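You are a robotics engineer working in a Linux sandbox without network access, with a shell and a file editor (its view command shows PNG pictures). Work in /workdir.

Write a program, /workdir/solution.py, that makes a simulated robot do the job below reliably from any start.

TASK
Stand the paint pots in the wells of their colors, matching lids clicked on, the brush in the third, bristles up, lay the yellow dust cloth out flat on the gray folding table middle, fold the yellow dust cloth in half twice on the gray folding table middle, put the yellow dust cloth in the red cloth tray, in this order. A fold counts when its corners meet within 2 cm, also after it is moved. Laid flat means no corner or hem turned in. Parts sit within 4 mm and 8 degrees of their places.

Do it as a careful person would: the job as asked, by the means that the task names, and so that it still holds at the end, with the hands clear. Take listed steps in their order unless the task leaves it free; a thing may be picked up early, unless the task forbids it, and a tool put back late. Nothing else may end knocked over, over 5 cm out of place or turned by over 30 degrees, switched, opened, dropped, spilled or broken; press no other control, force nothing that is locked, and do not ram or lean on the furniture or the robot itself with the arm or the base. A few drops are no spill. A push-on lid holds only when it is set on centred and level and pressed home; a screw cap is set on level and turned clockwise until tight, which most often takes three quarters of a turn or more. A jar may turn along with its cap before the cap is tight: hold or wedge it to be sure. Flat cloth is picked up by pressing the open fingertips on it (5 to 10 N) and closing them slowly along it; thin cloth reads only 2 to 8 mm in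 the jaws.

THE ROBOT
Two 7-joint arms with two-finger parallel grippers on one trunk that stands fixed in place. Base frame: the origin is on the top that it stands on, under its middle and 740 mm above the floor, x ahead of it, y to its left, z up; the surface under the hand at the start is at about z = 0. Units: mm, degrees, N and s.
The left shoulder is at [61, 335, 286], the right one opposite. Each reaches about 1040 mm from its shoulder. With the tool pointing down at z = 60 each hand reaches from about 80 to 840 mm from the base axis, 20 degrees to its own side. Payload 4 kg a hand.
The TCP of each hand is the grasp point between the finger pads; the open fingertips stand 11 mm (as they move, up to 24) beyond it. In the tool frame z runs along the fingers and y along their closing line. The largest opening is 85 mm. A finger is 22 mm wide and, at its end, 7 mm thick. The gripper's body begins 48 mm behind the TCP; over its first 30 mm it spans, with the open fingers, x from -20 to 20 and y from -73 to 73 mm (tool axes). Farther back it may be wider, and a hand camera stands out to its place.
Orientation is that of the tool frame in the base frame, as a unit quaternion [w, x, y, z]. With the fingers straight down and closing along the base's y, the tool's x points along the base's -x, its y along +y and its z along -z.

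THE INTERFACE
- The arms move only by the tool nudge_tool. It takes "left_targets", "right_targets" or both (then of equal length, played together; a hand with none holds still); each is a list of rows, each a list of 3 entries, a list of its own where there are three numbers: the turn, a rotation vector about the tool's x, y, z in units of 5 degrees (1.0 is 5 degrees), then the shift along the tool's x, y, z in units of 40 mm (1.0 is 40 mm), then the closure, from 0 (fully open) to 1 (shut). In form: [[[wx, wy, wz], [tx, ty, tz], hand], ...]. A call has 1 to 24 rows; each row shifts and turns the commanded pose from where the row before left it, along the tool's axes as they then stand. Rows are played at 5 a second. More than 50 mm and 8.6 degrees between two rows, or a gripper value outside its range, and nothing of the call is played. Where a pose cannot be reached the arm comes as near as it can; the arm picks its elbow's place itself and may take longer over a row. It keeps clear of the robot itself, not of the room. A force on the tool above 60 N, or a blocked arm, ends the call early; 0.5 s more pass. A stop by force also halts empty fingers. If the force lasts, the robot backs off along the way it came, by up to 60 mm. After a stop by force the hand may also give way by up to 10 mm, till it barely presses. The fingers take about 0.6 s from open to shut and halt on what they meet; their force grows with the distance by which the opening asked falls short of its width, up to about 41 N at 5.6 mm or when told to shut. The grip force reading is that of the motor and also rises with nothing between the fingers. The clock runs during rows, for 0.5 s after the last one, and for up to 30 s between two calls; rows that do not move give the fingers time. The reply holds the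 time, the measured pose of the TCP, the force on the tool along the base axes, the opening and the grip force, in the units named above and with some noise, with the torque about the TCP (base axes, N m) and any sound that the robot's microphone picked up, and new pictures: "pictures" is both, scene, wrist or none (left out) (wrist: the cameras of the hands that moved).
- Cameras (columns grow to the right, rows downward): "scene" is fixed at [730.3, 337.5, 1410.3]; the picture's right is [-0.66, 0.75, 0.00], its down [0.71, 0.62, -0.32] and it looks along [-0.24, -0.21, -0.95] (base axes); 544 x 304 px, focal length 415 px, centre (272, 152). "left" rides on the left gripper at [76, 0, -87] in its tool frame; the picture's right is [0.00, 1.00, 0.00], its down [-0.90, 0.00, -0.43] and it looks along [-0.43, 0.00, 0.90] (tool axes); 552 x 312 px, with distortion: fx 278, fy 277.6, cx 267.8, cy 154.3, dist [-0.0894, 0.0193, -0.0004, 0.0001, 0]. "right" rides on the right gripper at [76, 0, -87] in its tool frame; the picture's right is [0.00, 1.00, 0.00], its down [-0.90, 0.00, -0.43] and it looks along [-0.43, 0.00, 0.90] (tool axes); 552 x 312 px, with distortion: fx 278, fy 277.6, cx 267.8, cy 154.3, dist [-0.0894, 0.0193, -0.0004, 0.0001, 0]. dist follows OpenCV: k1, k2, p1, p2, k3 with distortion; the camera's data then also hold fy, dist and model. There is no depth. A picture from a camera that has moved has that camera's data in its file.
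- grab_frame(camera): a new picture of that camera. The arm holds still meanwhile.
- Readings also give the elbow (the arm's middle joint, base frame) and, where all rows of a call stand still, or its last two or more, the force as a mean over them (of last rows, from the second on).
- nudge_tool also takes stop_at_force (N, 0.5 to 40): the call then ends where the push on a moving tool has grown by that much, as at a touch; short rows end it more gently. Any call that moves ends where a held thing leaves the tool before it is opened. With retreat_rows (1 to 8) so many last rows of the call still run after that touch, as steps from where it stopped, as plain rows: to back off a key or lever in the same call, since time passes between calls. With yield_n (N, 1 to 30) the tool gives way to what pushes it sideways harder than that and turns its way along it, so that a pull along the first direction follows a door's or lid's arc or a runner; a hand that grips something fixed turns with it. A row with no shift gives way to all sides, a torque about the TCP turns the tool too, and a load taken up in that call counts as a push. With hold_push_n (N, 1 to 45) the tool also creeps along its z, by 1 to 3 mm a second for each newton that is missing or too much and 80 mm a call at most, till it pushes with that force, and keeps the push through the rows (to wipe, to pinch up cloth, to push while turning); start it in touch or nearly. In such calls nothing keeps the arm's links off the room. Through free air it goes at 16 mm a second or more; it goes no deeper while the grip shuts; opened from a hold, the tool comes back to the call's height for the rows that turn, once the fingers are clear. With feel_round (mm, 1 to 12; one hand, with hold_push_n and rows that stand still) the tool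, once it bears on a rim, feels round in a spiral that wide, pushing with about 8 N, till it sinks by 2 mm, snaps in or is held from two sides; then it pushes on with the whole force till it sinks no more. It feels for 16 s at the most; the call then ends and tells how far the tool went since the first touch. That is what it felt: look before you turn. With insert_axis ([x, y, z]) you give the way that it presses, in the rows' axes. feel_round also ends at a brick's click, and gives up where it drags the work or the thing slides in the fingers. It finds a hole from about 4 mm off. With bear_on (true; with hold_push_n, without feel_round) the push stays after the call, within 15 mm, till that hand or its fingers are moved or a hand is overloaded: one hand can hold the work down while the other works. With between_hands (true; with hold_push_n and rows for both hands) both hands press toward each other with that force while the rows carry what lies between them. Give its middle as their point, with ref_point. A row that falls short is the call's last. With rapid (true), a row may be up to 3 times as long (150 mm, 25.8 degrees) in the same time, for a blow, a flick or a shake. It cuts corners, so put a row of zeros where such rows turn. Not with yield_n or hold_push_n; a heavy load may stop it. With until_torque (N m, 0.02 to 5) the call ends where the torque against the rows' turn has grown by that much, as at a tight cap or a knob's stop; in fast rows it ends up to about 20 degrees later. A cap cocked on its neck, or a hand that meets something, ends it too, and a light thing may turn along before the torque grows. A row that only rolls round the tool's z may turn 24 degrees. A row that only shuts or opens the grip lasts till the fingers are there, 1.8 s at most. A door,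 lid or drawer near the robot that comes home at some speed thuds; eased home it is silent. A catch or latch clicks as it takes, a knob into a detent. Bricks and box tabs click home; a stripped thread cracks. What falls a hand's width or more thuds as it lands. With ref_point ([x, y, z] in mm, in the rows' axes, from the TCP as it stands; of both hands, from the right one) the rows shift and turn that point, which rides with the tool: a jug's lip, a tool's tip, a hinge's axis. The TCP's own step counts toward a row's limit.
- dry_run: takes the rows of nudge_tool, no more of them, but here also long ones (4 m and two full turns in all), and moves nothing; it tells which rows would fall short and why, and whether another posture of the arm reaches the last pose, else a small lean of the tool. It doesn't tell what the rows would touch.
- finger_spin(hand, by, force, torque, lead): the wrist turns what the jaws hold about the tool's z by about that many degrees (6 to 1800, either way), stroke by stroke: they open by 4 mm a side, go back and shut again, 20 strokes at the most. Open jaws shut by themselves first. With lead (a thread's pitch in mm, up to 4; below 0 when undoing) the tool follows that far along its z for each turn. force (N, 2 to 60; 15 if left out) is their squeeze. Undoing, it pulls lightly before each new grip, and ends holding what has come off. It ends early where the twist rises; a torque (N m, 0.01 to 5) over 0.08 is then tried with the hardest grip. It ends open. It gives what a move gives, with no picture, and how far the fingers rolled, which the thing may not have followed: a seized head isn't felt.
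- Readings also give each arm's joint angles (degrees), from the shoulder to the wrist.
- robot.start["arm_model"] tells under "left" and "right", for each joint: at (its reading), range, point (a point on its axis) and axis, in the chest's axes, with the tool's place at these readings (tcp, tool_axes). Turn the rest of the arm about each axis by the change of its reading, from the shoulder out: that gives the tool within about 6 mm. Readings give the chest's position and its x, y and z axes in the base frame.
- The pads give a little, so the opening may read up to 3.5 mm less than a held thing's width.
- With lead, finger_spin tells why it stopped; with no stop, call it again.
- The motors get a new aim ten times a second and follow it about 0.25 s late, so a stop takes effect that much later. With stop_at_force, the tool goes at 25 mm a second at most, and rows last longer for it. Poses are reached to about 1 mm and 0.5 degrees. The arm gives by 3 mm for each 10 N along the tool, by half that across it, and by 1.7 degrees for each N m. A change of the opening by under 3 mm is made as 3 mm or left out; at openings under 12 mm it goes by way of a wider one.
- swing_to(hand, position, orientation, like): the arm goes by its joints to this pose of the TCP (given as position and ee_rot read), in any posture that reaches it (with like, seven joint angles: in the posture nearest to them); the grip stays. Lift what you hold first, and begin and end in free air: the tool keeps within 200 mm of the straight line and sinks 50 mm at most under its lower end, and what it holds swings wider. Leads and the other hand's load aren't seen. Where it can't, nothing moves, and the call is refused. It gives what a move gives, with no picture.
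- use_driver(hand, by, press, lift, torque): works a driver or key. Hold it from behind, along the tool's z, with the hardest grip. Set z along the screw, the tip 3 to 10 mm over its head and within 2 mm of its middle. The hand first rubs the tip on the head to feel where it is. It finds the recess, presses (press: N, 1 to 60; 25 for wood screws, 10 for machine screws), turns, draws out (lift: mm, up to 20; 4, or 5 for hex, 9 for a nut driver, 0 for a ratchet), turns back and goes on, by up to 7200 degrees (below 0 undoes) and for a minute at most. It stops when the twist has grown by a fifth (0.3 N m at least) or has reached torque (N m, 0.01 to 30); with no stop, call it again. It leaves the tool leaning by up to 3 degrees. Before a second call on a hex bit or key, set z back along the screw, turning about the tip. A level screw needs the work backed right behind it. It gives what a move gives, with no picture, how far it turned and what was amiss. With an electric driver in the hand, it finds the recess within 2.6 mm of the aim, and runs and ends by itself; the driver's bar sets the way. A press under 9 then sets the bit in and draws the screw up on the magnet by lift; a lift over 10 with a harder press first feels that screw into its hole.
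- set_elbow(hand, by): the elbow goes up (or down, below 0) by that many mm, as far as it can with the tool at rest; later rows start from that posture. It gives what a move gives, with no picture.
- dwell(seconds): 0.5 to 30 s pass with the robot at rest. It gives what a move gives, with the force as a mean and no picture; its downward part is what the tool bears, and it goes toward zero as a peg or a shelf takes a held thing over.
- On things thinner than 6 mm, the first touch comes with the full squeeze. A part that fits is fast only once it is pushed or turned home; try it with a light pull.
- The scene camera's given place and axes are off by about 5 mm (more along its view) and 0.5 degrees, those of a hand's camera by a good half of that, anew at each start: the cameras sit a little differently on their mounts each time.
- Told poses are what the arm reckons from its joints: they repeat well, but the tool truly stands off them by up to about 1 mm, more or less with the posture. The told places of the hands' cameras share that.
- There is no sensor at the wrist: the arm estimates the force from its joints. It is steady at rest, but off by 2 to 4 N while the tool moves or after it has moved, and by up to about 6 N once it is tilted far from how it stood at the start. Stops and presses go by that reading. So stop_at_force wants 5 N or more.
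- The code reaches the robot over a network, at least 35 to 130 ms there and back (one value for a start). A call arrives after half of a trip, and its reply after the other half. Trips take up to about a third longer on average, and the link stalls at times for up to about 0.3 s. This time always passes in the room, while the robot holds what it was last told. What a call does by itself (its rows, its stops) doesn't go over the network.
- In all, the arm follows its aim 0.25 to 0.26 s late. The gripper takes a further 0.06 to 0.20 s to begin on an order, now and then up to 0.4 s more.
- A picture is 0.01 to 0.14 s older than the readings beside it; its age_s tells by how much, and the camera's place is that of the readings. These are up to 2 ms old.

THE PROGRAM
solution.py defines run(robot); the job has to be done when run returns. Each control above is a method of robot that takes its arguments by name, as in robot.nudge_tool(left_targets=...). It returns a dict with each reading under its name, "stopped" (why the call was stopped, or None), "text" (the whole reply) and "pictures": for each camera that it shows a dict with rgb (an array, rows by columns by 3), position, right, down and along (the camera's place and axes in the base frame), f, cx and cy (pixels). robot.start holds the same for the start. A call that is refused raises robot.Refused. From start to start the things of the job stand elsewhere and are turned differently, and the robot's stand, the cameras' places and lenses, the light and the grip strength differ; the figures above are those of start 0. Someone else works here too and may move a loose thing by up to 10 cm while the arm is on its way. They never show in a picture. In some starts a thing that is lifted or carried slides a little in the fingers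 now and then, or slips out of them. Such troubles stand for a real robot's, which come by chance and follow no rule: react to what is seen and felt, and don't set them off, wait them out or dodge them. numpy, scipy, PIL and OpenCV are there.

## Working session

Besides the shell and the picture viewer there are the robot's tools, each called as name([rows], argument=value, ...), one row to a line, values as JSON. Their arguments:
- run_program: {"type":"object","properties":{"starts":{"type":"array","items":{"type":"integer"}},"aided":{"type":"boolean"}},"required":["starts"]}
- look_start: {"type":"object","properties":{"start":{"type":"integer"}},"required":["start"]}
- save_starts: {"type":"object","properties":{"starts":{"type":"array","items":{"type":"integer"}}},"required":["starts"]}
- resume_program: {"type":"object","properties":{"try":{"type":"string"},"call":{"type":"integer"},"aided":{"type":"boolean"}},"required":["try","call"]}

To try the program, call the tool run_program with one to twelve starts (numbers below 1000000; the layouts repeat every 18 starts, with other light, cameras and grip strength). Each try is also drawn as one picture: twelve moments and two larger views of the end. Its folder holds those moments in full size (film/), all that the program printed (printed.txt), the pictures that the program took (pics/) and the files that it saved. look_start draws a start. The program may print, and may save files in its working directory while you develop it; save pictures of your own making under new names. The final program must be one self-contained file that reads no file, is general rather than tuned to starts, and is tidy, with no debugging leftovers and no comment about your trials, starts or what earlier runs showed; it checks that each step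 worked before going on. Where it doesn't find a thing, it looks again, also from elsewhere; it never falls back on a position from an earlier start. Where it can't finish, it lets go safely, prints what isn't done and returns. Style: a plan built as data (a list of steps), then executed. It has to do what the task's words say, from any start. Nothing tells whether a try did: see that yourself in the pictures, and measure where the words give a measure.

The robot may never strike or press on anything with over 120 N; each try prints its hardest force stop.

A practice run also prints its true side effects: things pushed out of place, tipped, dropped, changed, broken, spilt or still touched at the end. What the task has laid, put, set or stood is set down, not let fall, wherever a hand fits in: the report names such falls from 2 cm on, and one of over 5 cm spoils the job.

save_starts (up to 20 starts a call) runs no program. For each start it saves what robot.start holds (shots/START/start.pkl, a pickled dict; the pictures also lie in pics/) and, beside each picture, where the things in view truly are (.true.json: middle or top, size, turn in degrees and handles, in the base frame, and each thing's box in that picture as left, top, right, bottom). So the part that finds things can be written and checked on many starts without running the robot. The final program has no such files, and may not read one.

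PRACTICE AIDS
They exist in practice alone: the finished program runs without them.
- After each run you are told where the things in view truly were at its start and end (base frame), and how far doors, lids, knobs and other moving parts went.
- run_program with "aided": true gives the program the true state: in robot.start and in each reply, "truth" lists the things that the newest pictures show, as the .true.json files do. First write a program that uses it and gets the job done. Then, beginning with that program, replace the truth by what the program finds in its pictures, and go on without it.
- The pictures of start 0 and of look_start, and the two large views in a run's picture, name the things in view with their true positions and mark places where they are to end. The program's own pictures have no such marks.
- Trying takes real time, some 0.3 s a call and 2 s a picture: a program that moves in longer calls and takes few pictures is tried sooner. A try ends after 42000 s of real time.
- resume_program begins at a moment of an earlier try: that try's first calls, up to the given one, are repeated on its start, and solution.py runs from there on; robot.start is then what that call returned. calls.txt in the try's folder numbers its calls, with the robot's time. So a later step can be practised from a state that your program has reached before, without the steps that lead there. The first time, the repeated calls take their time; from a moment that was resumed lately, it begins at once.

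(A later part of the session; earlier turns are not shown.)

```bash
cd /workdir && cat src/dev.py src/x13.py src/dev2.py; echo ------; cat old/src_031/dev2.py; cat build.sh; cat /tmp/ed.py
```

```text
# ---------------------------------------------------------------- DEV
import pickle, time, os, sys, traceback
np.set_printoptions(precision=1, suppress=True, linewidth=200)
_play, _swing = Body.play, Body.swing
START = int(os.getcwd().split('start')[-1].split('_')[0]) if 'start' in os.getcwd().split('/')[-1] else -1
def log(*a):
    with open('log.txt', 'a') as f: _print(*a, file=f)
_print = print
def print(*a):
    log('PRINT', *a); _print(*a)
def _state(self, h, want):
    log('    ', h.side[0], ' '.join(f'{v:.1f}' for v in h.pose), '| err', ' '.join(f'{v:.1f}' for v in (h.pose - want)[:4]), '| F', ' '.join(f'{v:.1f}' for v in h.force), '| T', ' '.join(f'{v:.2f}' for v in np.array(self.reply[h.side + '_ft_torque']) @ axes_of(h.pose)), '| q', *np.degrees(h.joints).round().astype(int))
def _text(self):
    extra = [l for l in self.reply['text'].split('\n') if not l.startswith(('left', 'right', 'chest', 'clock', 'stopped', 'stops so'))]
    if extra: log('     TEXT', extra)
def _who(n=2):
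    f, names = sys._getframe(n), []
    while f and len(names) < 3: names.append(f.f_code.co_name); f = f.f_back
    return '<'.join(names)
def _logged(self, path, **o):
    t = time.time(); want = dict(zip(path.hands, path.ends()))
    r = _play(self, path, **o)
    log(f"[{self.reply['clock']:.1f}] {_who()} rows {len(path.rows[path.hands[0]])-1} real {time.time()-t:.0f} {o or ''} {(r or '')[:110]}")
    for h in path.hands: _state(self, h, want[h])
    _text(self)
    return r
def _swung(self, hand, goal):
    t = time.time(); r = _swing(self, hand, goal)
    log(f"[{self.reply['clock']:.1f}] SWING real {time.time()-t:.0f} {r or ''}"); _state(self, hand, goal); _text(self)
    return r
_arrived = Body.arrived
def _elbowed(self, goals):
    q = {h: h.joints.copy() for h in goals}; t = self.reply['clock']; r = _arrived(self, goals)
    if t != self.reply['clock'] or not r: log(f"[{self.reply['clock']:.1f}] ELBOW", '' if r else 'ASTRAY', *[f'{h.side} {np.degrees(q[h]).round()} -> {np.degrees(h.joints).round()}' for h in goals])
    return r
Body.play, Body.swing, Body.arrived = _logged, _swung, _elbowed
SHOTS = []
class Spy:
    """keeps every picture with the truth beside it"""
    def __init__(self, robot): self.r = robot; self.scene = None; self.tag = ''
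    def __getattr__(self, n): return getattr(self.r, n)
    def grab_frame(self, camera):
        r = self.r.grab_frame(camera=camera); T = {t['name']: t for t in r.get('truth', [])}; sc = self.scene
        sh = dict(n=len(SHOTS), tag=self.tag or _who(3), camera=camera, pic=r['pictures'][camera], truth=T, opening={h.side: h.opening for h in sc.body.hands}, poses={h.side: h.pose.copy() for h in sc.body.hands},
                  mount=sc.mount.copy(), gray=sc.gray, pose=sc.hand.pose.copy(), clock=sc.body.reply['clock'])
        SHOTS.append(dict(truth=T, tag=sh['tag'])); self.tag = ''
        with open('shots.pk', 'ab') as f: pickle.dump(sh, f)
        c = T.get('yellow dust cloth')
        log('SHOT', sh['n'], sh['tag'], *(('CLOTH', np.array(c['own_corners']).astype(int).tolist(), 'open', c['lies_open'], 'top', c['top_z']) if c else ()))
        return r
def spied(robot):
    spy = Spy(robot); init = Scene.__init__
    def __init__(self, body): init(self, body); spy.scene = self
    Scene.__init__ = __init__
    return spy
def last(name):
    return next((s['truth'][name] for s in SHOTS[::-1] if name in s['truth']), None)
LIST = []
CAP = 1200
def vary(V):
    pass
class Cap(BaseException): pass
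_run, _take = run, Body.take
def _capped(self, reply):
    r = _take(self, reply)
    if reply['clock'] > CAP: raise Cap()
    return r
Body.take = _capped
LAY = {}
def cloth_line(tag):
    c = SHOTS[-1]['truth'].get('yellow dust cloth')
    if not c: return f'{tag} no truth'
    C = np.array(c['own_corners']); d = lambda i, j: int(round(np.linalg.norm(C[i] - C[j])))
    D = {f'{i}{j}': d(i, j) for i, j in ((0, 3), (1, 2), (0, 1), (2, 3), (0, 2), (1, 3))}
    if max(D.values()) < 90:
        ds = f'SPREAD {max(D.values())}'
        if len(LAY.get('order', ())) == 4:
            R = C[LAY['order']]; C = R; ds += f" T{LAY['top']}"
            if 'frame' in LAY: X = ((R[:, :2] - R[1, :2]) @ LAY['frame']).round().astype(int); ds += f' OB,IT,OT-IB {X[[0, 2, 3]].tolist()}'.replace(', ', ',')
    else: ds = ' '.join(f'{k}:{v}' for k, v in D.items() if (v < 70 or min(D.values()) >= 70) and (c['lies_open'] < .8 or k not in ('02', '13')))
    if 'corner' in LAY and len(LAY.get('order', ())) == 4:
        R = np.array(c['own_corners'])[LAY['order']]
        ds = (f'SPREAD {max(D.values())} ' * (max(D.values()) < 90) + 'OB,IB,IT,OT ' + str(np.c_[(R[:, :2] - LAY['corner']) @ LAY['frame'], R[:, 2]].round().astype(int).tolist())).replace(', ', ',')
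    return f"{tag} n{len(SHOTS) - 1} open {c['lies_open']} top {c['top_z']:.0f} z {str(C[:, 2].astype(int).tolist()).replace(' ', '')} {ds}"
def watch(cls, name, shoot=None, show=None, before=None):
    f = getattr(cls, name)
    def g(self, *a, **k):
        if before: before(self, *a)
        r = f(self, *a, **k)
        cams = shoot(self, *a) if shoot else ()
        for cam in cams:
            self.body.robot.tag = name; self.body.robot.grab_frame(camera=cam)
        log('EV', round(self.body.reply['clock']), name, show(self, r, *a) if show else '', cloth_line('|') if cams or name == 'see' else '')
        return r
    setattr(cls, name, g)
def _sheet(self, s, *a):
    size = CLOTH if s.area > 60000 or a[0] > 400 else HALF if s.area > 34000 else QUARTER; l = s.flaws(size).round().astype(int); q = s.quad(); L = side_lengths(q).round().astype(int).tolist()
    return f"{'' if s.whole else 'PART '}{L} w{s.flaws(size)[2]:.1f} c{s.flaws(size)[3]:.1f}".replace(', ', ',')
def _at(grips):
    c = last('yellow dust cloth'); C = np.array(c['own_corners'])[:, :2] if c else np.zeros((4, 2))
    return ' '.join(f'{np.argmin(d)}@{d.min():.0f}' for g in grips for d in [np.linalg.norm(C - g.xy, axis=1)])
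def _before(self, fl, force, *more):
    h = fl.hold; c = last('yellow dust cloth'); LAY['at'] = _at(h.grips) if isinstance(h, Lay) else ''
    if not isinstance(h, Lay) and c:
        C = np.array(c['own_corners'])[:, :2]; k = fl.part(0)[0]; u = heading(fl.course - (k[6, 3] - k[0, 3])); back = [i for i in range(4) if (C[i] - C.mean(0)) @ u < 0]
        if force < 12: LAY['top'] = back
_both = lambda s, fl, *a: [h.side for h in fl.keys]
_open = lambda s, r, fl, *a: str([h.opening for h in fl.keys])
watch(ClothWork, 'see', show=_sheet)
watch(ClothHandler, 'pinch', lambda s, fl, f: _both(s, fl) if isinstance(fl.hold, Lay) else (), before=_before, show=lambda s, r, fl, f: f'{"" if isinstance(fl.hold, Lay) else "F1 "}{r} {"".join(h.side[0] for h in fl.keys)} o{fl.hold.grips[0].opening:.0f} {LAY["at"]} span {fl.hold.span:.0f} cost {fl.cost:.0f} at {fl.shape.mean(0).round().astype(int)} c{fl.course:.0f}')
watch(ClothWork, 'wings', show=lambda s, r, fl: str(r.round().tolist()).replace('.0', '').replace(' ', '') + cloth_line(' |'))
watch(ClothHandler, 'glide', lambda s, fl: _both(s, fl)[:1], show=_open)
watch(ClothHandler, 'put_back')
watch(ClothHandler, 'change_span', show=lambda s, r, fl, g: f'taut {fl.hold.span + g:.0f} gain {g:.0f}')
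watch(ClothHandler, 'stretch', show=lambda s, r, sp, mv: f'{r} {_at([Grip(x, 0, 0) for x in sp])} by {np.linalg.norm(mv, axis=1).round().astype(int)}')
watch(ClothHandler, 'stroke', show=lambda s, r, xy, o, n: f'{r} {_at([Grip(xy, 0, 0)])} len {n:.0f}')
watch(ClothWork, 'turn_over', show=lambda s, r, *a: r is not None)
_left = lambda *a: ['left']
_held = lambda s, *a: s.body.left.opening
watch(ClothHandler, 'take_edge', _left, _held)
watch(ClothHandler, 'tow', _left, _held)
watch(ClothWork, 'reopen_fold', _left, _held)
watch(ClothWork, 'close_fold', _left, _held)
def _planned(self, arch, quarter):
    c = last('yellow dust cloth'); half = self.corners
    if c and len(LAY.get('top', ())) == 2:
        C = np.array(c['own_corners'])[:, :2]; held = np.argsort(np.linalg.norm(C - half[0], axis=1))[:2]
        LAY['order'] = [i for t, h in ((0, 0), (1, 0), (1, 1), (0, 1)) for i in range(4) if (i in LAY['top']) == t and (i in held) == h]
    LAY['side'] = np.sign(across(heading(arch.course)) @ (half[0] - half[1]))
def _framed(self, r, arch, quarter):
    u = heading(r[1].course); LAY['frame'] = np.c_[-u, across(u) * LAY['side']]; LAY['corner'] = r[2][3]
    return f"c{arch.course:.0f}->{r[1].course:.0f} depth {arch.depth:.0f} len {arch.length:.0f} open side {'cam' if LAY['side'] < 0 else 'far'}"
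watch(ClothWork, 'way_back', before=_planned, show=_framed)
watch(ClothHandler, 'drag', before=lambda *a: (LAY.pop('frame', 0), LAY.pop('corner', 0)))
_out = Body.play_out
def _outed(self, path):
    r = _out(self, path); who = _who(2)
    if who.startswith('stow') and tip_of(path.ends()[0])[2] < 60:
        for h in path.hands: self.robot.tag = 'in ' + who.split('<')[0]; self.robot.grab_frame(camera=h.side)
        log('EV', who.split('<')[0], [h.opening for h in path.hands], 'LEFT' if r else '', cloth_line('|'))
    elif r: log('EV left the tool', who)
    return r
Body.play_out = _outed
_execute = execute
def execute(plan, body):
    undone = _execute(plan, body)
    while not undone:
        log('EV', round(body.reply['clock']), 'ALL DONE', cloth_line('|')); _print('ALL DONE at', body.reply['clock'])
        if body.reply['clock'] > CAP - 200: break
        undone = _execute(plan[6:], body)
    return undone
def run(robot):
    vary(LIST.index(START) if START in LIST else 0)
    try: _run(spied(robot))
    except Cap: log('EV CAP'); _print('CAP')
    except Exception: log('CRASH', traceback.format_exc()); _print('CRASH')
------
class Cap(BaseException): pass
_run, _take = run, Body.take
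def _capped(self, reply):
    r = _take(self, reply)
    if reply['clock'] > CAP: raise Cap()
    return r
Body.take = _capped
LAY = {}
def cloth_line(tag):
    c = SHOTS[-1]['truth'].get('yellow dust cloth')
    if not c: return f'{tag} no truth'
    C = np.array(c['own_corners']); d = lambda i, j: int(round(np.linalg.norm(C[i] - C[j])))
    D = {f'{i}{j}': d(i, j) for i, j in ((0, 3), (1, 2), (0, 1), (2, 3), (0, 2), (1, 3))}
    if max(D.values()) < 90:
        ds = f'SPREAD {max(D.values())}'
        if len(LAY.get('order', ())) == 4:
            R = C[LAY['order']]; C = R; ds += f" T{LAY['top']}"
            if 'frame' in LAY: X = ((R[:, :2] - R[1, :2]) @ LAY['frame']).round().astype(int); ds += f' OB,IT,OT-IB {X[[0, 2, 3]].tolist()}'.replace(', ', ',')
    else: ds = ' '.join(f'{k}:{v}' for k, v in D.items() if (v < 70 or min(D.values()) >= 70) and (c['lies_open'] < .8 or k not in ('02', '13')))
    return f"{tag} n{len(SHOTS) - 1} open {c['lies_open']} top {c['top_z']:.0f} z {str(C[:, 2].astype(int).tolist()).replace(' ', '')} {ds}"
def watch(cls, name, shoot=None, show=None, before=None):
    f = getattr(cls, name)
    def g(self, *a, **k):
        if before: before(self, *a)
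        r = f(self, *a, **k)
        cams = shoot(self, *a) if shoot else ()
        for cam in cams:
            self.body.robot.tag = name; self.body.robot.grab_frame(camera=cam)
        log('EV', round(self.body.reply['clock']), name, show(self, r, *a) if show else '', cloth_line('|') if cams or name == 'see' else '')
        return r
    setattr(cls, name, g)
def _sheet(self, s, *a):
    size = CLOTH if s.area > 60000 or a[0] > 400 else HALF if s.area > 34000 else QUARTER; l = s.flaws(size).round().astype(int); q = s.quad(); L = side_lengths(q).round().astype(int).tolist()
    return f"{'' if s.whole else 'PART '}{L} w{s.flaws(size)[2]:.1f} c{s.flaws(size)[3]:.1f}".replace(', ', ',')
def _at(grips):
    c = last('yellow dust cloth'); C = np.array(c['own_corners'])[:, :2] if c else np.zeros((4, 2))
    return ' '.join(f'{np.argmin(d)}@{d.min():.0f}' for g in grips for d in [np.linalg.norm(C - g.xy, axis=1)])
def _before(self, fl, force, *more):
    h = fl.hold; c = last('yellow dust cloth'); LAY['at'] = _at(h.grips) if isinstance(h, Lay) else ''
    if not isinstance(h, Lay) and c:
        C = np.array(c['own_corners'])[:, :2]; k = fl.part(0)[0]; u = heading(fl.course - (k[6, 3] - k[0, 3])); back = [i for i in range(4) if (C[i] - C.mean(0)) @ u < 0]
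        if force < 12: LAY['top'] = back
        else:
            top = LAY['top']; LAY['order'] = [i for t, b in ((1, 0), (0, 0), (0, 1), (1, 1)) for i in range(4) if (i in top) == t and (i in back) == b]
            u = heading(fl.course); toward = unit(tip_of(fl.part(0)[1][-1])[:2] - tip_of(k[-1])[:2]); LAY['frame'] = np.c_[u, toward]
_both = lambda s, fl, *a: [h.side for h in fl.keys]
_open = lambda s, r, fl, *a: str([h.opening for h in fl.keys])
watch(ClothWork, 'see', show=_sheet)
watch(ClothHandler, 'pinch', lambda s, fl, f: _both(s, fl) if isinstance(fl.hold, Lay) else (), before=_before, show=lambda s, r, fl, f: f'{"" if isinstance(fl.hold, Lay) else "F1 " if f < 12 else "F2 "}{r} {"".join(h.side[0] for h in fl.keys)} o{fl.hold.grips[0].opening:.0f} {LAY["at"]} span {fl.hold.span:.0f} cost {fl.cost:.0f} at {fl.shape.mean(0).round().astype(int)} c{fl.course:.0f}')
watch(ClothWork, 'wings', show=lambda s, r, fl: str(r.round().tolist()).replace('.0', '').replace(' ', '') + cloth_line(' |'))
watch(ClothHandler, 'glide', lambda s, fl: _both(s, fl)[:1], show=_open)
watch(ClothHandler, 'put_back')
watch(ClothHandler, 'change_span', show=lambda s, r, fl, g: f'taut {fl.hold.span + g:.0f} gain {g:.0f}')
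watch(ClothWork, 'smooth_corners')
watch(ClothHandler, 'drag', before=lambda *a: LAY.pop('frame', 0))
_out = Body.play_out
def _outed(self, path):
    r = _out(self, path); who = _who(2)
    if who.startswith('stow') and tip_of(path.ends()[0])[2] < 60:
        for h in path.hands: self.robot.tag = 'in ' + who.split('<')[0]; self.robot.grab_frame(camera=h.side)
        log('EV', who.split('<')[0], [h.opening for h in path.hands], 'LEFT' if r else '', cloth_line('|'))
    elif r: log('EV left the tool', who)
    return r
Body.play_out = _outed
_execute = execute
def execute(plan, body):
    undone = _execute(plan, body)
    while not undone:
        log('EV', round(body.reply['clock']), 'ALL DONE', cloth_line('|')); _print('ALL DONE at', body.reply['clock'])
        if body.reply['clock'] > CAP - 200: break
        undone = _execute(plan[6:], body)
    return undone
def run(robot):
    vary(LIST.index(START) if START in LIST else 0)
    try: _run(spied(robot))
    except Cap: log('EV CAP'); _print('CAP')
    except Exception: log('CRASH', traceback.format_exc()); _print('CRASH')
#!/bin/bash
# usage: build.sh [extra files...]
cd /workdir; cat src/[a-z]_*.py "$@" > solution.py; python3 -c "import ast;ast.parse(open('solution.py').read())"
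def sub(p,old,new):
    s=open(p).read(); assert s.count(old)==1,(p,s.count(old),old[:70]); open(p,'w').write(s.replace(old,new))
def cut(p,a,b,new):
    s=open(p).read(); assert s.count(a)==1,(p,s.count(a),a); i=s.index(a); j=s.index(b,i) if b else len(s); open(p,'w').write(s[:i]+new+s[j:])
```

```bash
cd /workdir && cat src/e_parts.py
```

```text
# ---------------------------------------------------------------- looking about

SURVEY = (((430, 330), 450, 0), ((640, 300), 450, 0), ((540, 20), 430, -20))
FURTHER = (((560, 440), 340, 30), ((700, 160), 340, -10), ((340, 400), 340, 20), ((400, 130), 340, -20),
           ((700, 420), 340, 10), ((480, -120), 380, -40), ((260, 60), 400, -20))
HALF_TABLE = np.array([540.0, 450.0])


class Scene:
    """What the left hand's camera has shown of the table and the things on it."""

    def __init__(self, body):
        self.body, self.hand = body, body.left
        self.mount, self.gray = np.zeros(6), None
        self.holder, self.tray = Holder(), Tray()
        self.parts = {part.name: part for part in (
            Pot("cream pot", "cream"), Pot("green pot", "green"), Lid("cream lid", "cream"), Lid("green lid", "green"),
            Brush("brush", "handle"))}
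        self.seated, self.heap, self.middle = [], [], None
        body.things = self.blocks

    def blocks(self, without=()):
        things = [thing for thing in (self.holder, self.tray, *self.parts.values()) if thing not in without]
        return [piece for thing in things if thing.xy is not None for piece in thing.blocks] + self.heap

    def shoot(self, hand=None):
        hand = hand or self.hand
        picture = self.body.robot.grab_frame(camera=hand.side)["pictures"][hand.side]
        view = View(picture, hand.opening, self.mount * (hand is self.hand), np.ones(3) if self.gray is None else self.gray)
        if self.gray is None:
            colours = view.plan(0, view.place, 150, 5)[1].reshape(-1, 3)
            shade, red, blue = np.median(colours, 0)
            self.gray = np.exp(shade + np.array([red, 0, blue]))
            view.balance(self.gray)
        return view

    def look(self, xy, height, yaw=None, tilt=CAMERA_TILT, ahead=0.0):
        """A picture from above with this place so far ahead of its middle, taken in an easy pose near the one asked for."""
        hand = self.hand
        yaw = hand.outward(xy) / 2 if yaw is None else yaw
        options = np.array(list(itertools.product((0, -25, 25, -50, 50, -80, 80), (0, -8, 8, -16, 16, -24), (0, -40))))
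        poses = np.array([view_pose(xy[:2] - heading(yaw + turn) * ahead, height + lower, yaw + turn, tilt + more)
                          for turn, more, lower in options])
        costs = self.body.rate({hand: poses[:, None]}) + ((options / [50, 12, 40]) ** 2).sum(1)
        self.body.travel({hand: poses[np.argmin(costs)]})
        self.body.play(Path(hand).wait(1))
        return self.shoot()

    def follow_holder(self, view):
        seen = self.holder.find(view)
        for part in self.seated if seen else ():
            part.xy = self.holder.well(part.colour)
        return seen

    def assign(self, parts, views, near, reach, foot=0.0):
        """Seeks these parts round a place, no two of them on one spot; gives those that were found."""
        grid = np.mgrid[-reach:reach:4.0, -reach:reach:4.0].reshape(2, -1).T + near[:2]
        taken = [piece for thing in (self.holder, *self.parts.values()) if thing not in parts and thing.xy is not None
                 and not (foot and thing is self.holder) for piece in thing.blocks]
        grid = grid[plan_gap(grid, np.array(taken)).min(1) > 6] if taken else grid
        options = [[(score, xy) for score, xy in sightings(part, views, grid, foot) if score > part.LEAST_MATCH]
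                   + [(0.0, None)] for part in parts]

        def worth(choice):
            places = [xy for _, xy in choice if xy is not None]
            return sum(score for score, _ in choice) - any(apart(a, b) < 32 for a, b in itertools.combinations(places, 2))

        found = []
        for part, (_, xy) in zip(parts, max(itertools.product(*options), key=worth)):
            if xy is not None:
                part.xy, part.foot = xy, foot
                found.append(part)
        return found

    def mark_heap(self, views):
        """Notes where the crumpled cloth lies, to keep clear of it."""
        cells = np.zeros((0, 2))
        for view in views:
            grid, colours, seen = view.plan(10, (320, 80), 360, 6)
            cells = np.vstack([cells, grid[opened((likeness(colours, "yellow") > 0.4) & seen, 1)]])
        spots, counts = np.unique(np.round(cells / 45) * 45, axis=0, return_counts=True)
        self.heap = [block(xy, xy, 20, 35) for xy in spots[counts > 30]]

    def survey(self):
        """Finds the table's edges and all that stands on it, and learns how the camera sits."""
        body, parts = self.body, list(self.parts.values())
        body.travel({self.hand: view_pose(*SURVEY[0]), body.right: body.rest_pose(body.right)})
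        views, calibrated = [], False
        for count, spot in enumerate(SURVEY + FURTHER, 1):
            views.append(self.look(*spot))
            for box in (self.holder, self.tray):
                if box.xy is None or apart(box.xy, views[-1].place) < 200:
                    box.find(views[-1], views[-1].place, 400)
            if count < len(SURVEY) or self.holder.xy is None:
                continue
            if not calibrated:
                calibrated = self.calibrate()
                for view in views:
                    view.mount(self.mount)
            edges = table_edge(views, 0, (100, 480)), table_edge(views, 1, (280, 680))
            if len(self.assign(parts, views, np.array([520, 200]), 420)) == len(parts) and None not in edges \
                    and self.tray.xy is not None:
                break
        if self.holder.xy is None or None in edges:
            raise Trouble("the pot holder or the table's edges were not found")
        self.middle = np.array(edges) - HALF_TABLE
        body.table = table_top(edges[1])
        self.mark_heap(views)

    def calibrate(self):
        """Learns how the camera sits from pictures of the holder from four sides."""
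        views = []
        for yaw, height, tilt in ((-100, 250, 20), (-10, 240, 25), (80, 250, 20), (10, 250, 5)):
            views.append(self.look(self.holder.xy, height, yaw, tilt))
            self.holder.find(views[-1])
        mount, miss = self.holder.calibrate(views)
        if miss < 1.5:
            self.mount = mount
            views[-1].mount(mount)
            self.holder.find(views[-1])
        return miss < 1.5

    def fallen(self, part, view):
        """How a part lies, if this picture and two closer ones show that it has fallen over; else None."""
        grid, colours, seen = view.plan(part.WIDTH, view.place, 400, 6)
        spots = grid[(likeness(colours, part.colour) > 0.4) & seen][:1500]
        for other in self.parts.values():
            if other is not part and other.xy is not None:
                spots = spots[np.linalg.norm(spots - other.xy, axis=1) > other.WIDTH / 2 + 8]
        if not part.STRIPES or not len(spots):
            return None
        heights = part.WIDTH / 2 + self.holder.TOP * 0.8 * (plan_gap(spots, np.array(self.holder.blocks)).min(1) < 0)
        lie, score = best_lie(part, [view], np.array([(*xy, z, course, 0) for xy, z in zip(spots, heights) for course in range(0, 360, 20)]))
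        if score < 0.66:
            return None
        yaw = min(self.hand.yaws(lie, lie[3]), key=lambda yaw: abs(yaw - self.hand.outward(lie)))
        views = [self.look(lie, 230, yaw, tilt, ahead=20) for tilt in (CAMERA_TILT + 8, -4)]
        lie, score = max((best_lie(part, views, np.array([lie + (0, 0, 0, turn, 0)])) for turn in (0, 180)), key=lambda found: found[1])
        return lie if score > 0.64 else None

    def seek(self, part):
        """Looks for a loose part where it was last known, and then all over the table. If it has fallen over, gives how it lies."""
        for spot in (((part.xy, 330),) if part.xy is not None else ()) + SURVEY + FURTHER:
            view = self.look(*spot)
            if apart(view.place, self.holder.xy) < 160:
                self.follow_holder(view)
            lie = self.fallen(part, view)
            if lie is not None:
                return lie
            loose = [other for other in self.parts.values() if other not in self.seated
                     and (other is part or other.xy is not None and apart(other.xy, view.place) < 200)]
            for foot in (0.0, self.holder.TOP):
                near, reach = (self.holder.xy, 100) if foot else (view.place, 400)
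                if part in self.assign([part] if foot else loose, [view], near, reach, foot):
                    return None
        raise Trouble(f"the {part.name} was not found")


# ---------------------------------------------------------------- handling pots, lids and the brush

class PartHandler:
    """The left hand's work with things that stand."""

    def __init__(self, scene):
        self.scene, self.body, self.hand = scene, scene.body, scene.hand
        self.grasp = None                                   # the held part's foot and axis, in the tool's axes

    @staticmethod
    def held_at(part, xy, foot, yaw, lean, room=0.0):
        """The hand's pose when the part stands so in its fingers, which are open by some room."""
        p = tip_pose(xy, foot + part.GRIP + 11 * math.sin(math.radians(abs(lean))), yaw, heading(yaw) * lean, part.WIDTH)
        return moved(p, heading(yaw) * math.tan(math.radians(lean)) * min(12.0, (part.HEIGHT - part.GRIP) / 2),
                     opening=min(FULL_OPEN, part.WIDTH + room))

    def seat(self, part):
        """Where a part belongs: the place, the height of the rim that it has to pass, and that of its underside."""
        holder = self.scene.holder
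        if isinstance(part, Lid):
            return self.pot_of(part).xy, holder.FLOOR + Pot.HEIGHT, holder.FLOOR + Pot.HEIGHT - Lid.DEPTH
        return holder.well(part.colour), holder.TOP, holder.FLOOR

    def pot_of(self, lid):
        return self.scene.parts[f"{lid.colour} pot"]

    def others(self, part):
        return self.scene.blocks([part, self.pot_of(part)] if isinstance(part, Lid) else [part])

    def holds(self, part):
        """The cheapest way to hold a part from where it stands to its seat: two headings and a lean."""
        hand, leans, row = self.hand, (0, -7, 7, -14, 14, -22, 22, -30, 30), self.scene.holder.yaw
        goal, _, floor = self.seat(part)
        picks = hand.outward(part.xy) + np.arange(-135, 136, 15)
        places = np.array([yaw + turn for yaw in hand.yaws(goal, row) for turn in (0, -20, 20)])
        costs = []
        for xy, foot, yaws, room, back in ((part.xy, part.foot, picks, 26, 0), (goal, floor, places, 14, 45)):
            lows = [self.held_at(part, xy, foot, yaw, lean, room) for lean in leans for yaw in yaws]
            ways = [[moved(low, -heading(low[3]) * back, 110 - back), moved(low, dz=25), low] for low in lows]
            costs.append(Rehearsal(hand, ways, [self.body.table] + self.others(part), steps=1).cost.reshape(len(leans), -1))
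        total = costs[0][:, :, None] + costs[1][:, None] + (np.array(leans)[:, None, None] / 7) ** 2 \
            + ((picks[:, None] - places) / 120) ** 2 + ((picks[:, None] - hand.aim[3]) / 150) ** 2 \
            + (wrap(places - row) / 25) ** 2
        lean, pick, place = np.unravel_index(np.argmin(total), total.shape)
        if total.min() >= FORBIDDEN:
            raise Trouble(f"no way to hold the {part.name}")
        return picks[pick], places[place], leans[lean]

    def still_there(self, part, within):
        """Measures a part that stands under the hand; tells whether it was near where it was thought to be."""
        view, was = self.scene.shoot(), part.xy
        place, share = part.fit(view, part.place)
        if share < 0.55 and self.scene.assign([part], [view], was, 140, part.foot):
            place, share = part.fit(view, part.place)
        if share < 0.45:
            raise Trouble(f"the {part.name} is not where it was")
        part.xy = place[:2]
        return apart(part.xy, was) < within

    def pick(self, part):
        """Closes the fingers on a part; gives the heading with which to set it down."""
        body, hand = self.body, self.hand
        for _ in range(4):
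            yaw, end_yaw, lean = self.holds(part)

            def low(room=26):
                return self.held_at(part, part.xy, part.foot, yaw, lean, room)

            body.travel({hand: moved(low(FULL_OPEN), dz=max(105, part.HEIGHT + 35) - part.GRIP)})
            if not self.still_there(part, 12):
                continue
            body.play(Path(hand).to(moved(low(), dz=part.HEIGHT - part.GRIP + 14)).wait(1))
            if not self.still_there(part, 8):
                continue
            body.play(Path(hand).to(moved(low(), dz=part.HEIGHT - part.GRIP + 6)))
            if body.play(Path(hand).to(low(), speed=25), stop_at_force=12) or not self.still_there(part, 3):
                body.play(Path(hand).up(part.HEIGHT + 20, speed=120))
                continue
            body.play(Path(hand).grip(part.WIDTH - part.SQUEEZE, 2).wait(2))
            if abs(hand.opening - part.WIDTH) > 3:
                raise Trouble(f"the fingers missed the {part.name}")
            self.note_grasp(part.place)
            return end_yaw
        raise Trouble(f"the {part.name} could not be reached")

    def note_grasp(self, place):
        upward = Rotation.from_rotvec(place[3:], degrees=True).apply((0, 0, 1))
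        self.grasp = np.array([place[:3] - self.hand.pose[:3], upward]) @ axes_of(self.hand.pose)

    def held_place(self):
        foot, upward = self.grasp @ axes_of(self.hand.pose).T
        tilt = unit(np.cross((0, 0, 1), upward)) * math.degrees(math.acos(min(1.0, upward[2])))
        return np.r_[self.hand.pose[:3] + foot, tilt]

    def upright_at(self, xy, foot, yaw):
        """The pose with this heading in which the held part stands upright at a place."""
        axes = Rotation.from_rotvec(-self.held_place()[3:], degrees=True).as_matrix() @ axes_of(self.hand.pose)
        turn = yaw - pose_of(np.zeros(3), axes, yaw, 0)[3]
        axes = Rotation.from_rotvec((0, 0, turn), degrees=True).as_matrix() @ axes
        return pose_of(np.r_[xy, foot] - axes @ self.grasp[0], axes, yaw, self.hand.aim[6])

    def carry(self, part, hover, foot):
        """Takes the held part, low and round the other things, to a pose in which its underside is this high."""
        start, ways, extra = self.hand.aim, [], []
        side, lifted = np.r_[unit(across(hover - start)), np.zeros(5)], self.held_place()[2] + 20
        for low, bow in itertools.product((24, 52, 88, 124), (0, -50, 50, -100, 100, -160, 160)):
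            keys = start + np.outer([0, 0, 0.35, 0.7, 1, 1], hover - start) + np.outer([0, 0, bow, bow, 0, 0], side)
            keys[1:5, 2] = hover[2] - foot + np.maximum(low, [lifted, lifted, foot, foot])
            ways.append(keys), extra.append(low / 30 + abs(bow) / 80)
        ways, others = np.array(ways), np.array(self.scene.blocks([part]))
        steps = ways[:, 1:-1, None] + np.diff(ways[:, 1:], axis=1)[:, :, None] * np.linspace(0, 1, 9)[:, None]
        steps = steps.reshape(len(ways), -1, 7)
        above = steps[..., 2:3] - hover[2] + foot - others[:, 5]
        room = np.maximum(plan_gap(steps, others) - part.WIDTH / 2, above * 0.7)
        cost = Rehearsal(self.hand, ways, [self.body.table, *others], from_here=True).cost + extra \
            + 3 * squeeze(room.min((1, 2)), 6, 20)
        way = ways[np.argmin(cost) if cost.min() < FORBIDDEN else -7]
        self.move(part, Path(self.hand).to(way[1], speed=90).through([way[2:]], 130).wait(1))

    def move(self, part, path):
        if self.body.play(path) or self.hand.opening < part.WIDTH - 3:
            part.xy, part.foot = self.hand.pose[:2], 0.0
            raise Trouble(f"the {part.name} slipped from the fingers")

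    def sight(self, part):
        """Measures, in one picture, how the part lies in the fingers and where its seat is; tells whether the seat showed."""
        scene, axes = self.scene, axes_of(self.hand.pose)
        view, was = scene.shoot(), self.held_place()
        slides = [np.r_[axes[:, i] * size, 0, 0, 0] for i, size in enumerate((4, 0.3, 4))]
        place, share = part.fit(view, was, np.array(slides[::2] + [slides[1], np.r_[0, 0, 0, axes[:, 1] * 2]]), search=(3, 5.4))
        if share > 0.45:
            change = place - was
            change[3:] *= np.linalg.norm(change[3:]) > 2.5
            self.note_grasp(was + change * (0.5 if np.linalg.norm(change) < 2 else 1))
        seen = scene.follow_holder(view)
        if isinstance(part, Lid):
            pot = self.pot_of(part)
            place, share = pot.fit(view, pot.place, hidden=scene.holder.TOP - scene.holder.FLOOR)
            seen = share > 0.5
            pot.xy = place[:2] if seen else pot.xy
        return seen

    def insert(self, part, yaw):
        """Lowers the held part onto its seat, looking anew each time that it stops on the rim."""
        body, hand = self.body, self.hand
        for offset in ((0, 0), (0, 0), (0, 0), (1.2, 0), (-1.2, 0), (0, 1.2), (0, -1.2)):
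            goal, rim, floor = self.seat(part)
            self.carry(part, self.upright_at(goal - heading(yaw) * (part.WIDTH / 2 + 20), rim + 30, yaw), rim + 30)
            if not self.sight(part):
                self.move(part, Path(hand).up(130).wait(1))
                self.sight(part)
                continue
            if apart(goal, self.seat(part)[0]) > 10:
                continue
            goal = self.seat(part)[0] + offset
            self.move(part, Path(hand).to(self.upright_at(goal, rim + 22, yaw), speed=110)
                      .to(self.upright_at(goal, rim + 5, yaw), speed=70).wait(1))
            body.heard = ""
            for _ in range(2):
                body.play(Path(hand).to(self.upright_at(goal, floor - 4, yaw), speed=20), stop_at_force=6)
                body.play(Path(hand).wait(1))
                if self.held_place()[2] < floor + (rim - floor) * 0.55 or "snap" in body.heard:
                    return
                if self.held_place()[2] < rim + 1.5:
                    break
            self.move(part, Path(hand).up(14, speed=70))
        raise Trouble(f"the {part.name} does not go into its place")

    def release(self, part):
        self.body.play(Path(self.hand).grip(part.WIDTH + 14, 2).wait(1))
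        self.body.play(Path(self.hand).up(max(60, part.HEIGHT - part.GRIP + 20), speed=120).wait(1))
        self.grasp = None

    def click_home(self, lid):
        """Presses on the middle of a lid, harder and harder, till it snaps."""
        body, hand = self.body, self.hand
        top = tip_pose(lid.xy, lid.foot + lid.HEIGHT + 7, hand.aim[3], hand.aim[4:6])
        body.play(Path(hand).grip(0, 2).to(top, speed=120))
        body.play(Path(hand).up(-14, speed=20), stop_at_force=8)
        for force in (20, 33, 45):
            if "snap" not in body.heard:
                body.play(Path(hand).wait(8), hold_push_n=force)
        if "snap" not in body.heard:
            body.play(Path(hand).up(-2.5, rows=4).wait(2))
        body.play(Path(hand).up(20, speed=50).up(45).grip(lid.WIDTH + 14, 2))
        return "snap" in body.heard

    def sits(self, part):
        """Whether a picture shows the part on its seat."""
        view = self.scene.shoot()
        place, share = part.fit(view, part.place, hidden=self.scene.holder.TOP - part.foot)
        self.scene.follow_holder(view)
        return share > 0.4 and apart(place, self.scene.holder.well(part.colour)) < 3.5

    def free_spot(self, part):
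        spots = self.scene.holder.xy + np.mgrid[-200:61:20, 100:301:20].reshape(2, -1).T
        return spots[np.argmax(np.minimum(plan_gap(spots, np.array(self.scene.blocks([part]))).min(1), 110))]

    def put_down(self, part):
        """Stands a part that is still held on a free spot of the table."""
        spot = self.free_spot(part)
        self.carry(part, self.upright_at(spot, 30, self.hand.aim[3]), 30)
        self.body.play(Path(self.hand).up(-45, speed=25), stop_at_force=6)
        part.xy, part.foot = spot, 0.0

    def stand_up(self, part, lie):
        """Takes a fallen part by its sides, slanting from its top end, and swings it upright onto a free spot."""
        body, hand, spot, ways, costs = self.body, self.hand, self.free_spot(part), [], []

        def round_middle(middle, yaw, lean, depth):
            p = tip_pose(middle, middle[2], yaw, lean, part.WIDTH)
            return moved(p + np.r_[axes_of(p)[:, 2] * depth, np.zeros(4)], opening=part.WIDTH + 22)

        for yaw, share, depth, turn in itertools.product(hand.yaws(lie, lie[3]), (0.22, 0.35, 0.5, 0.62), (1, 0.4),
                                                         range(-180, 181, 45)):
            swing, past = 90 - lie[4], depth * (part.WIDTH / 2 - 10)
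            low = round_middle(lie, yaw, -heading(lie[3]) * swing * share, past)
            end = round_middle((*spot, part.HEIGHT / 2 + 10), yaw + turn, heading(lie[3] + turn) * swing * (1 - share), past)
            ways.append([moved(low, dz=SAFE_HEIGHT), moved(low, dz=part.WIDTH), low, moved(low, dz=100), moved(end, dz=70), end])
            costs.append(abs(turn) / 90 + 4 * abs(share - 0.5) - 2 * depth)
        costs = Rehearsal(hand, ways, [body.table] + self.others(part)).cost + costs
        if costs.min() >= FORBIDDEN / 2:
            raise Trouble(f"the {part.name} lies where the fingers do not fit")
        way = np.array(ways[np.argmin(costs)])
        body.travel({hand: way[0]})
        body.play(Path(hand).to(way[1], speed=120))
        if body.play(Path(hand).to(way[2], speed=25), stop_at_force=10):
            body.play(Path(hand).up(4))
        body.play(Path(hand).grip(part.WIDTH - part.SQUEEZE, 3).wait(2))
        way[:, 6] = hand.aim[6]
        self.move(part, Path(hand).to(way[3], speed=90).through([way[4:]], 130).wait(1))
        body.play(Path(hand).up(-25, speed=20), stop_at_force=6)
        part.xy, part.foot = spot, 0.0
        self.release(part)

    def fit_in(self, name):
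        """Takes a part to its seat; raises Trouble where several tries have failed."""
        scene, hand, part = self.scene, self.hand, self.scene.parts[name]
        for attempt in range(7):
            try:
                if attempt or part.xy is None:
                    self.recover(part)
                self.insert(part, self.pick(part))
                part.xy, _, part.foot = self.seat(part)
                self.release(part)
                if isinstance(part, Lid) and "snap" not in self.body.heard and not self.click_home(part):
                    raise Trouble("the lid did not click")
                if not self.sits(part):
                    raise Trouble(f"the {name} does not sit in its place")
                scene.seated.append(part)
                return
            except Trouble as trouble:
                print(f"{name}: {trouble}")
                if self.grasp is not None and hand.opening > part.WIDTH - 2.5:
                    with contextlib.suppress(Trouble):
                        self.put_down(part)
                self.release(part)
        raise Trouble("all tries failed")

    def recover(self, part):
        """Finds a part again, on its seat or elsewhere, and stands it up if it has fallen over."""
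        if part.xy is not None and part.foot > 1:
            view = self.scene.look(part.xy, 240)
            self.scene.follow_holder(view)
            if part.fit(view, part.place, hidden=self.scene.holder.TOP - part.foot)[1] > 0.55:
                return
        lie = self.scene.seek(part)
        if lie is not None:
            self.stand_up(part, lie)
```

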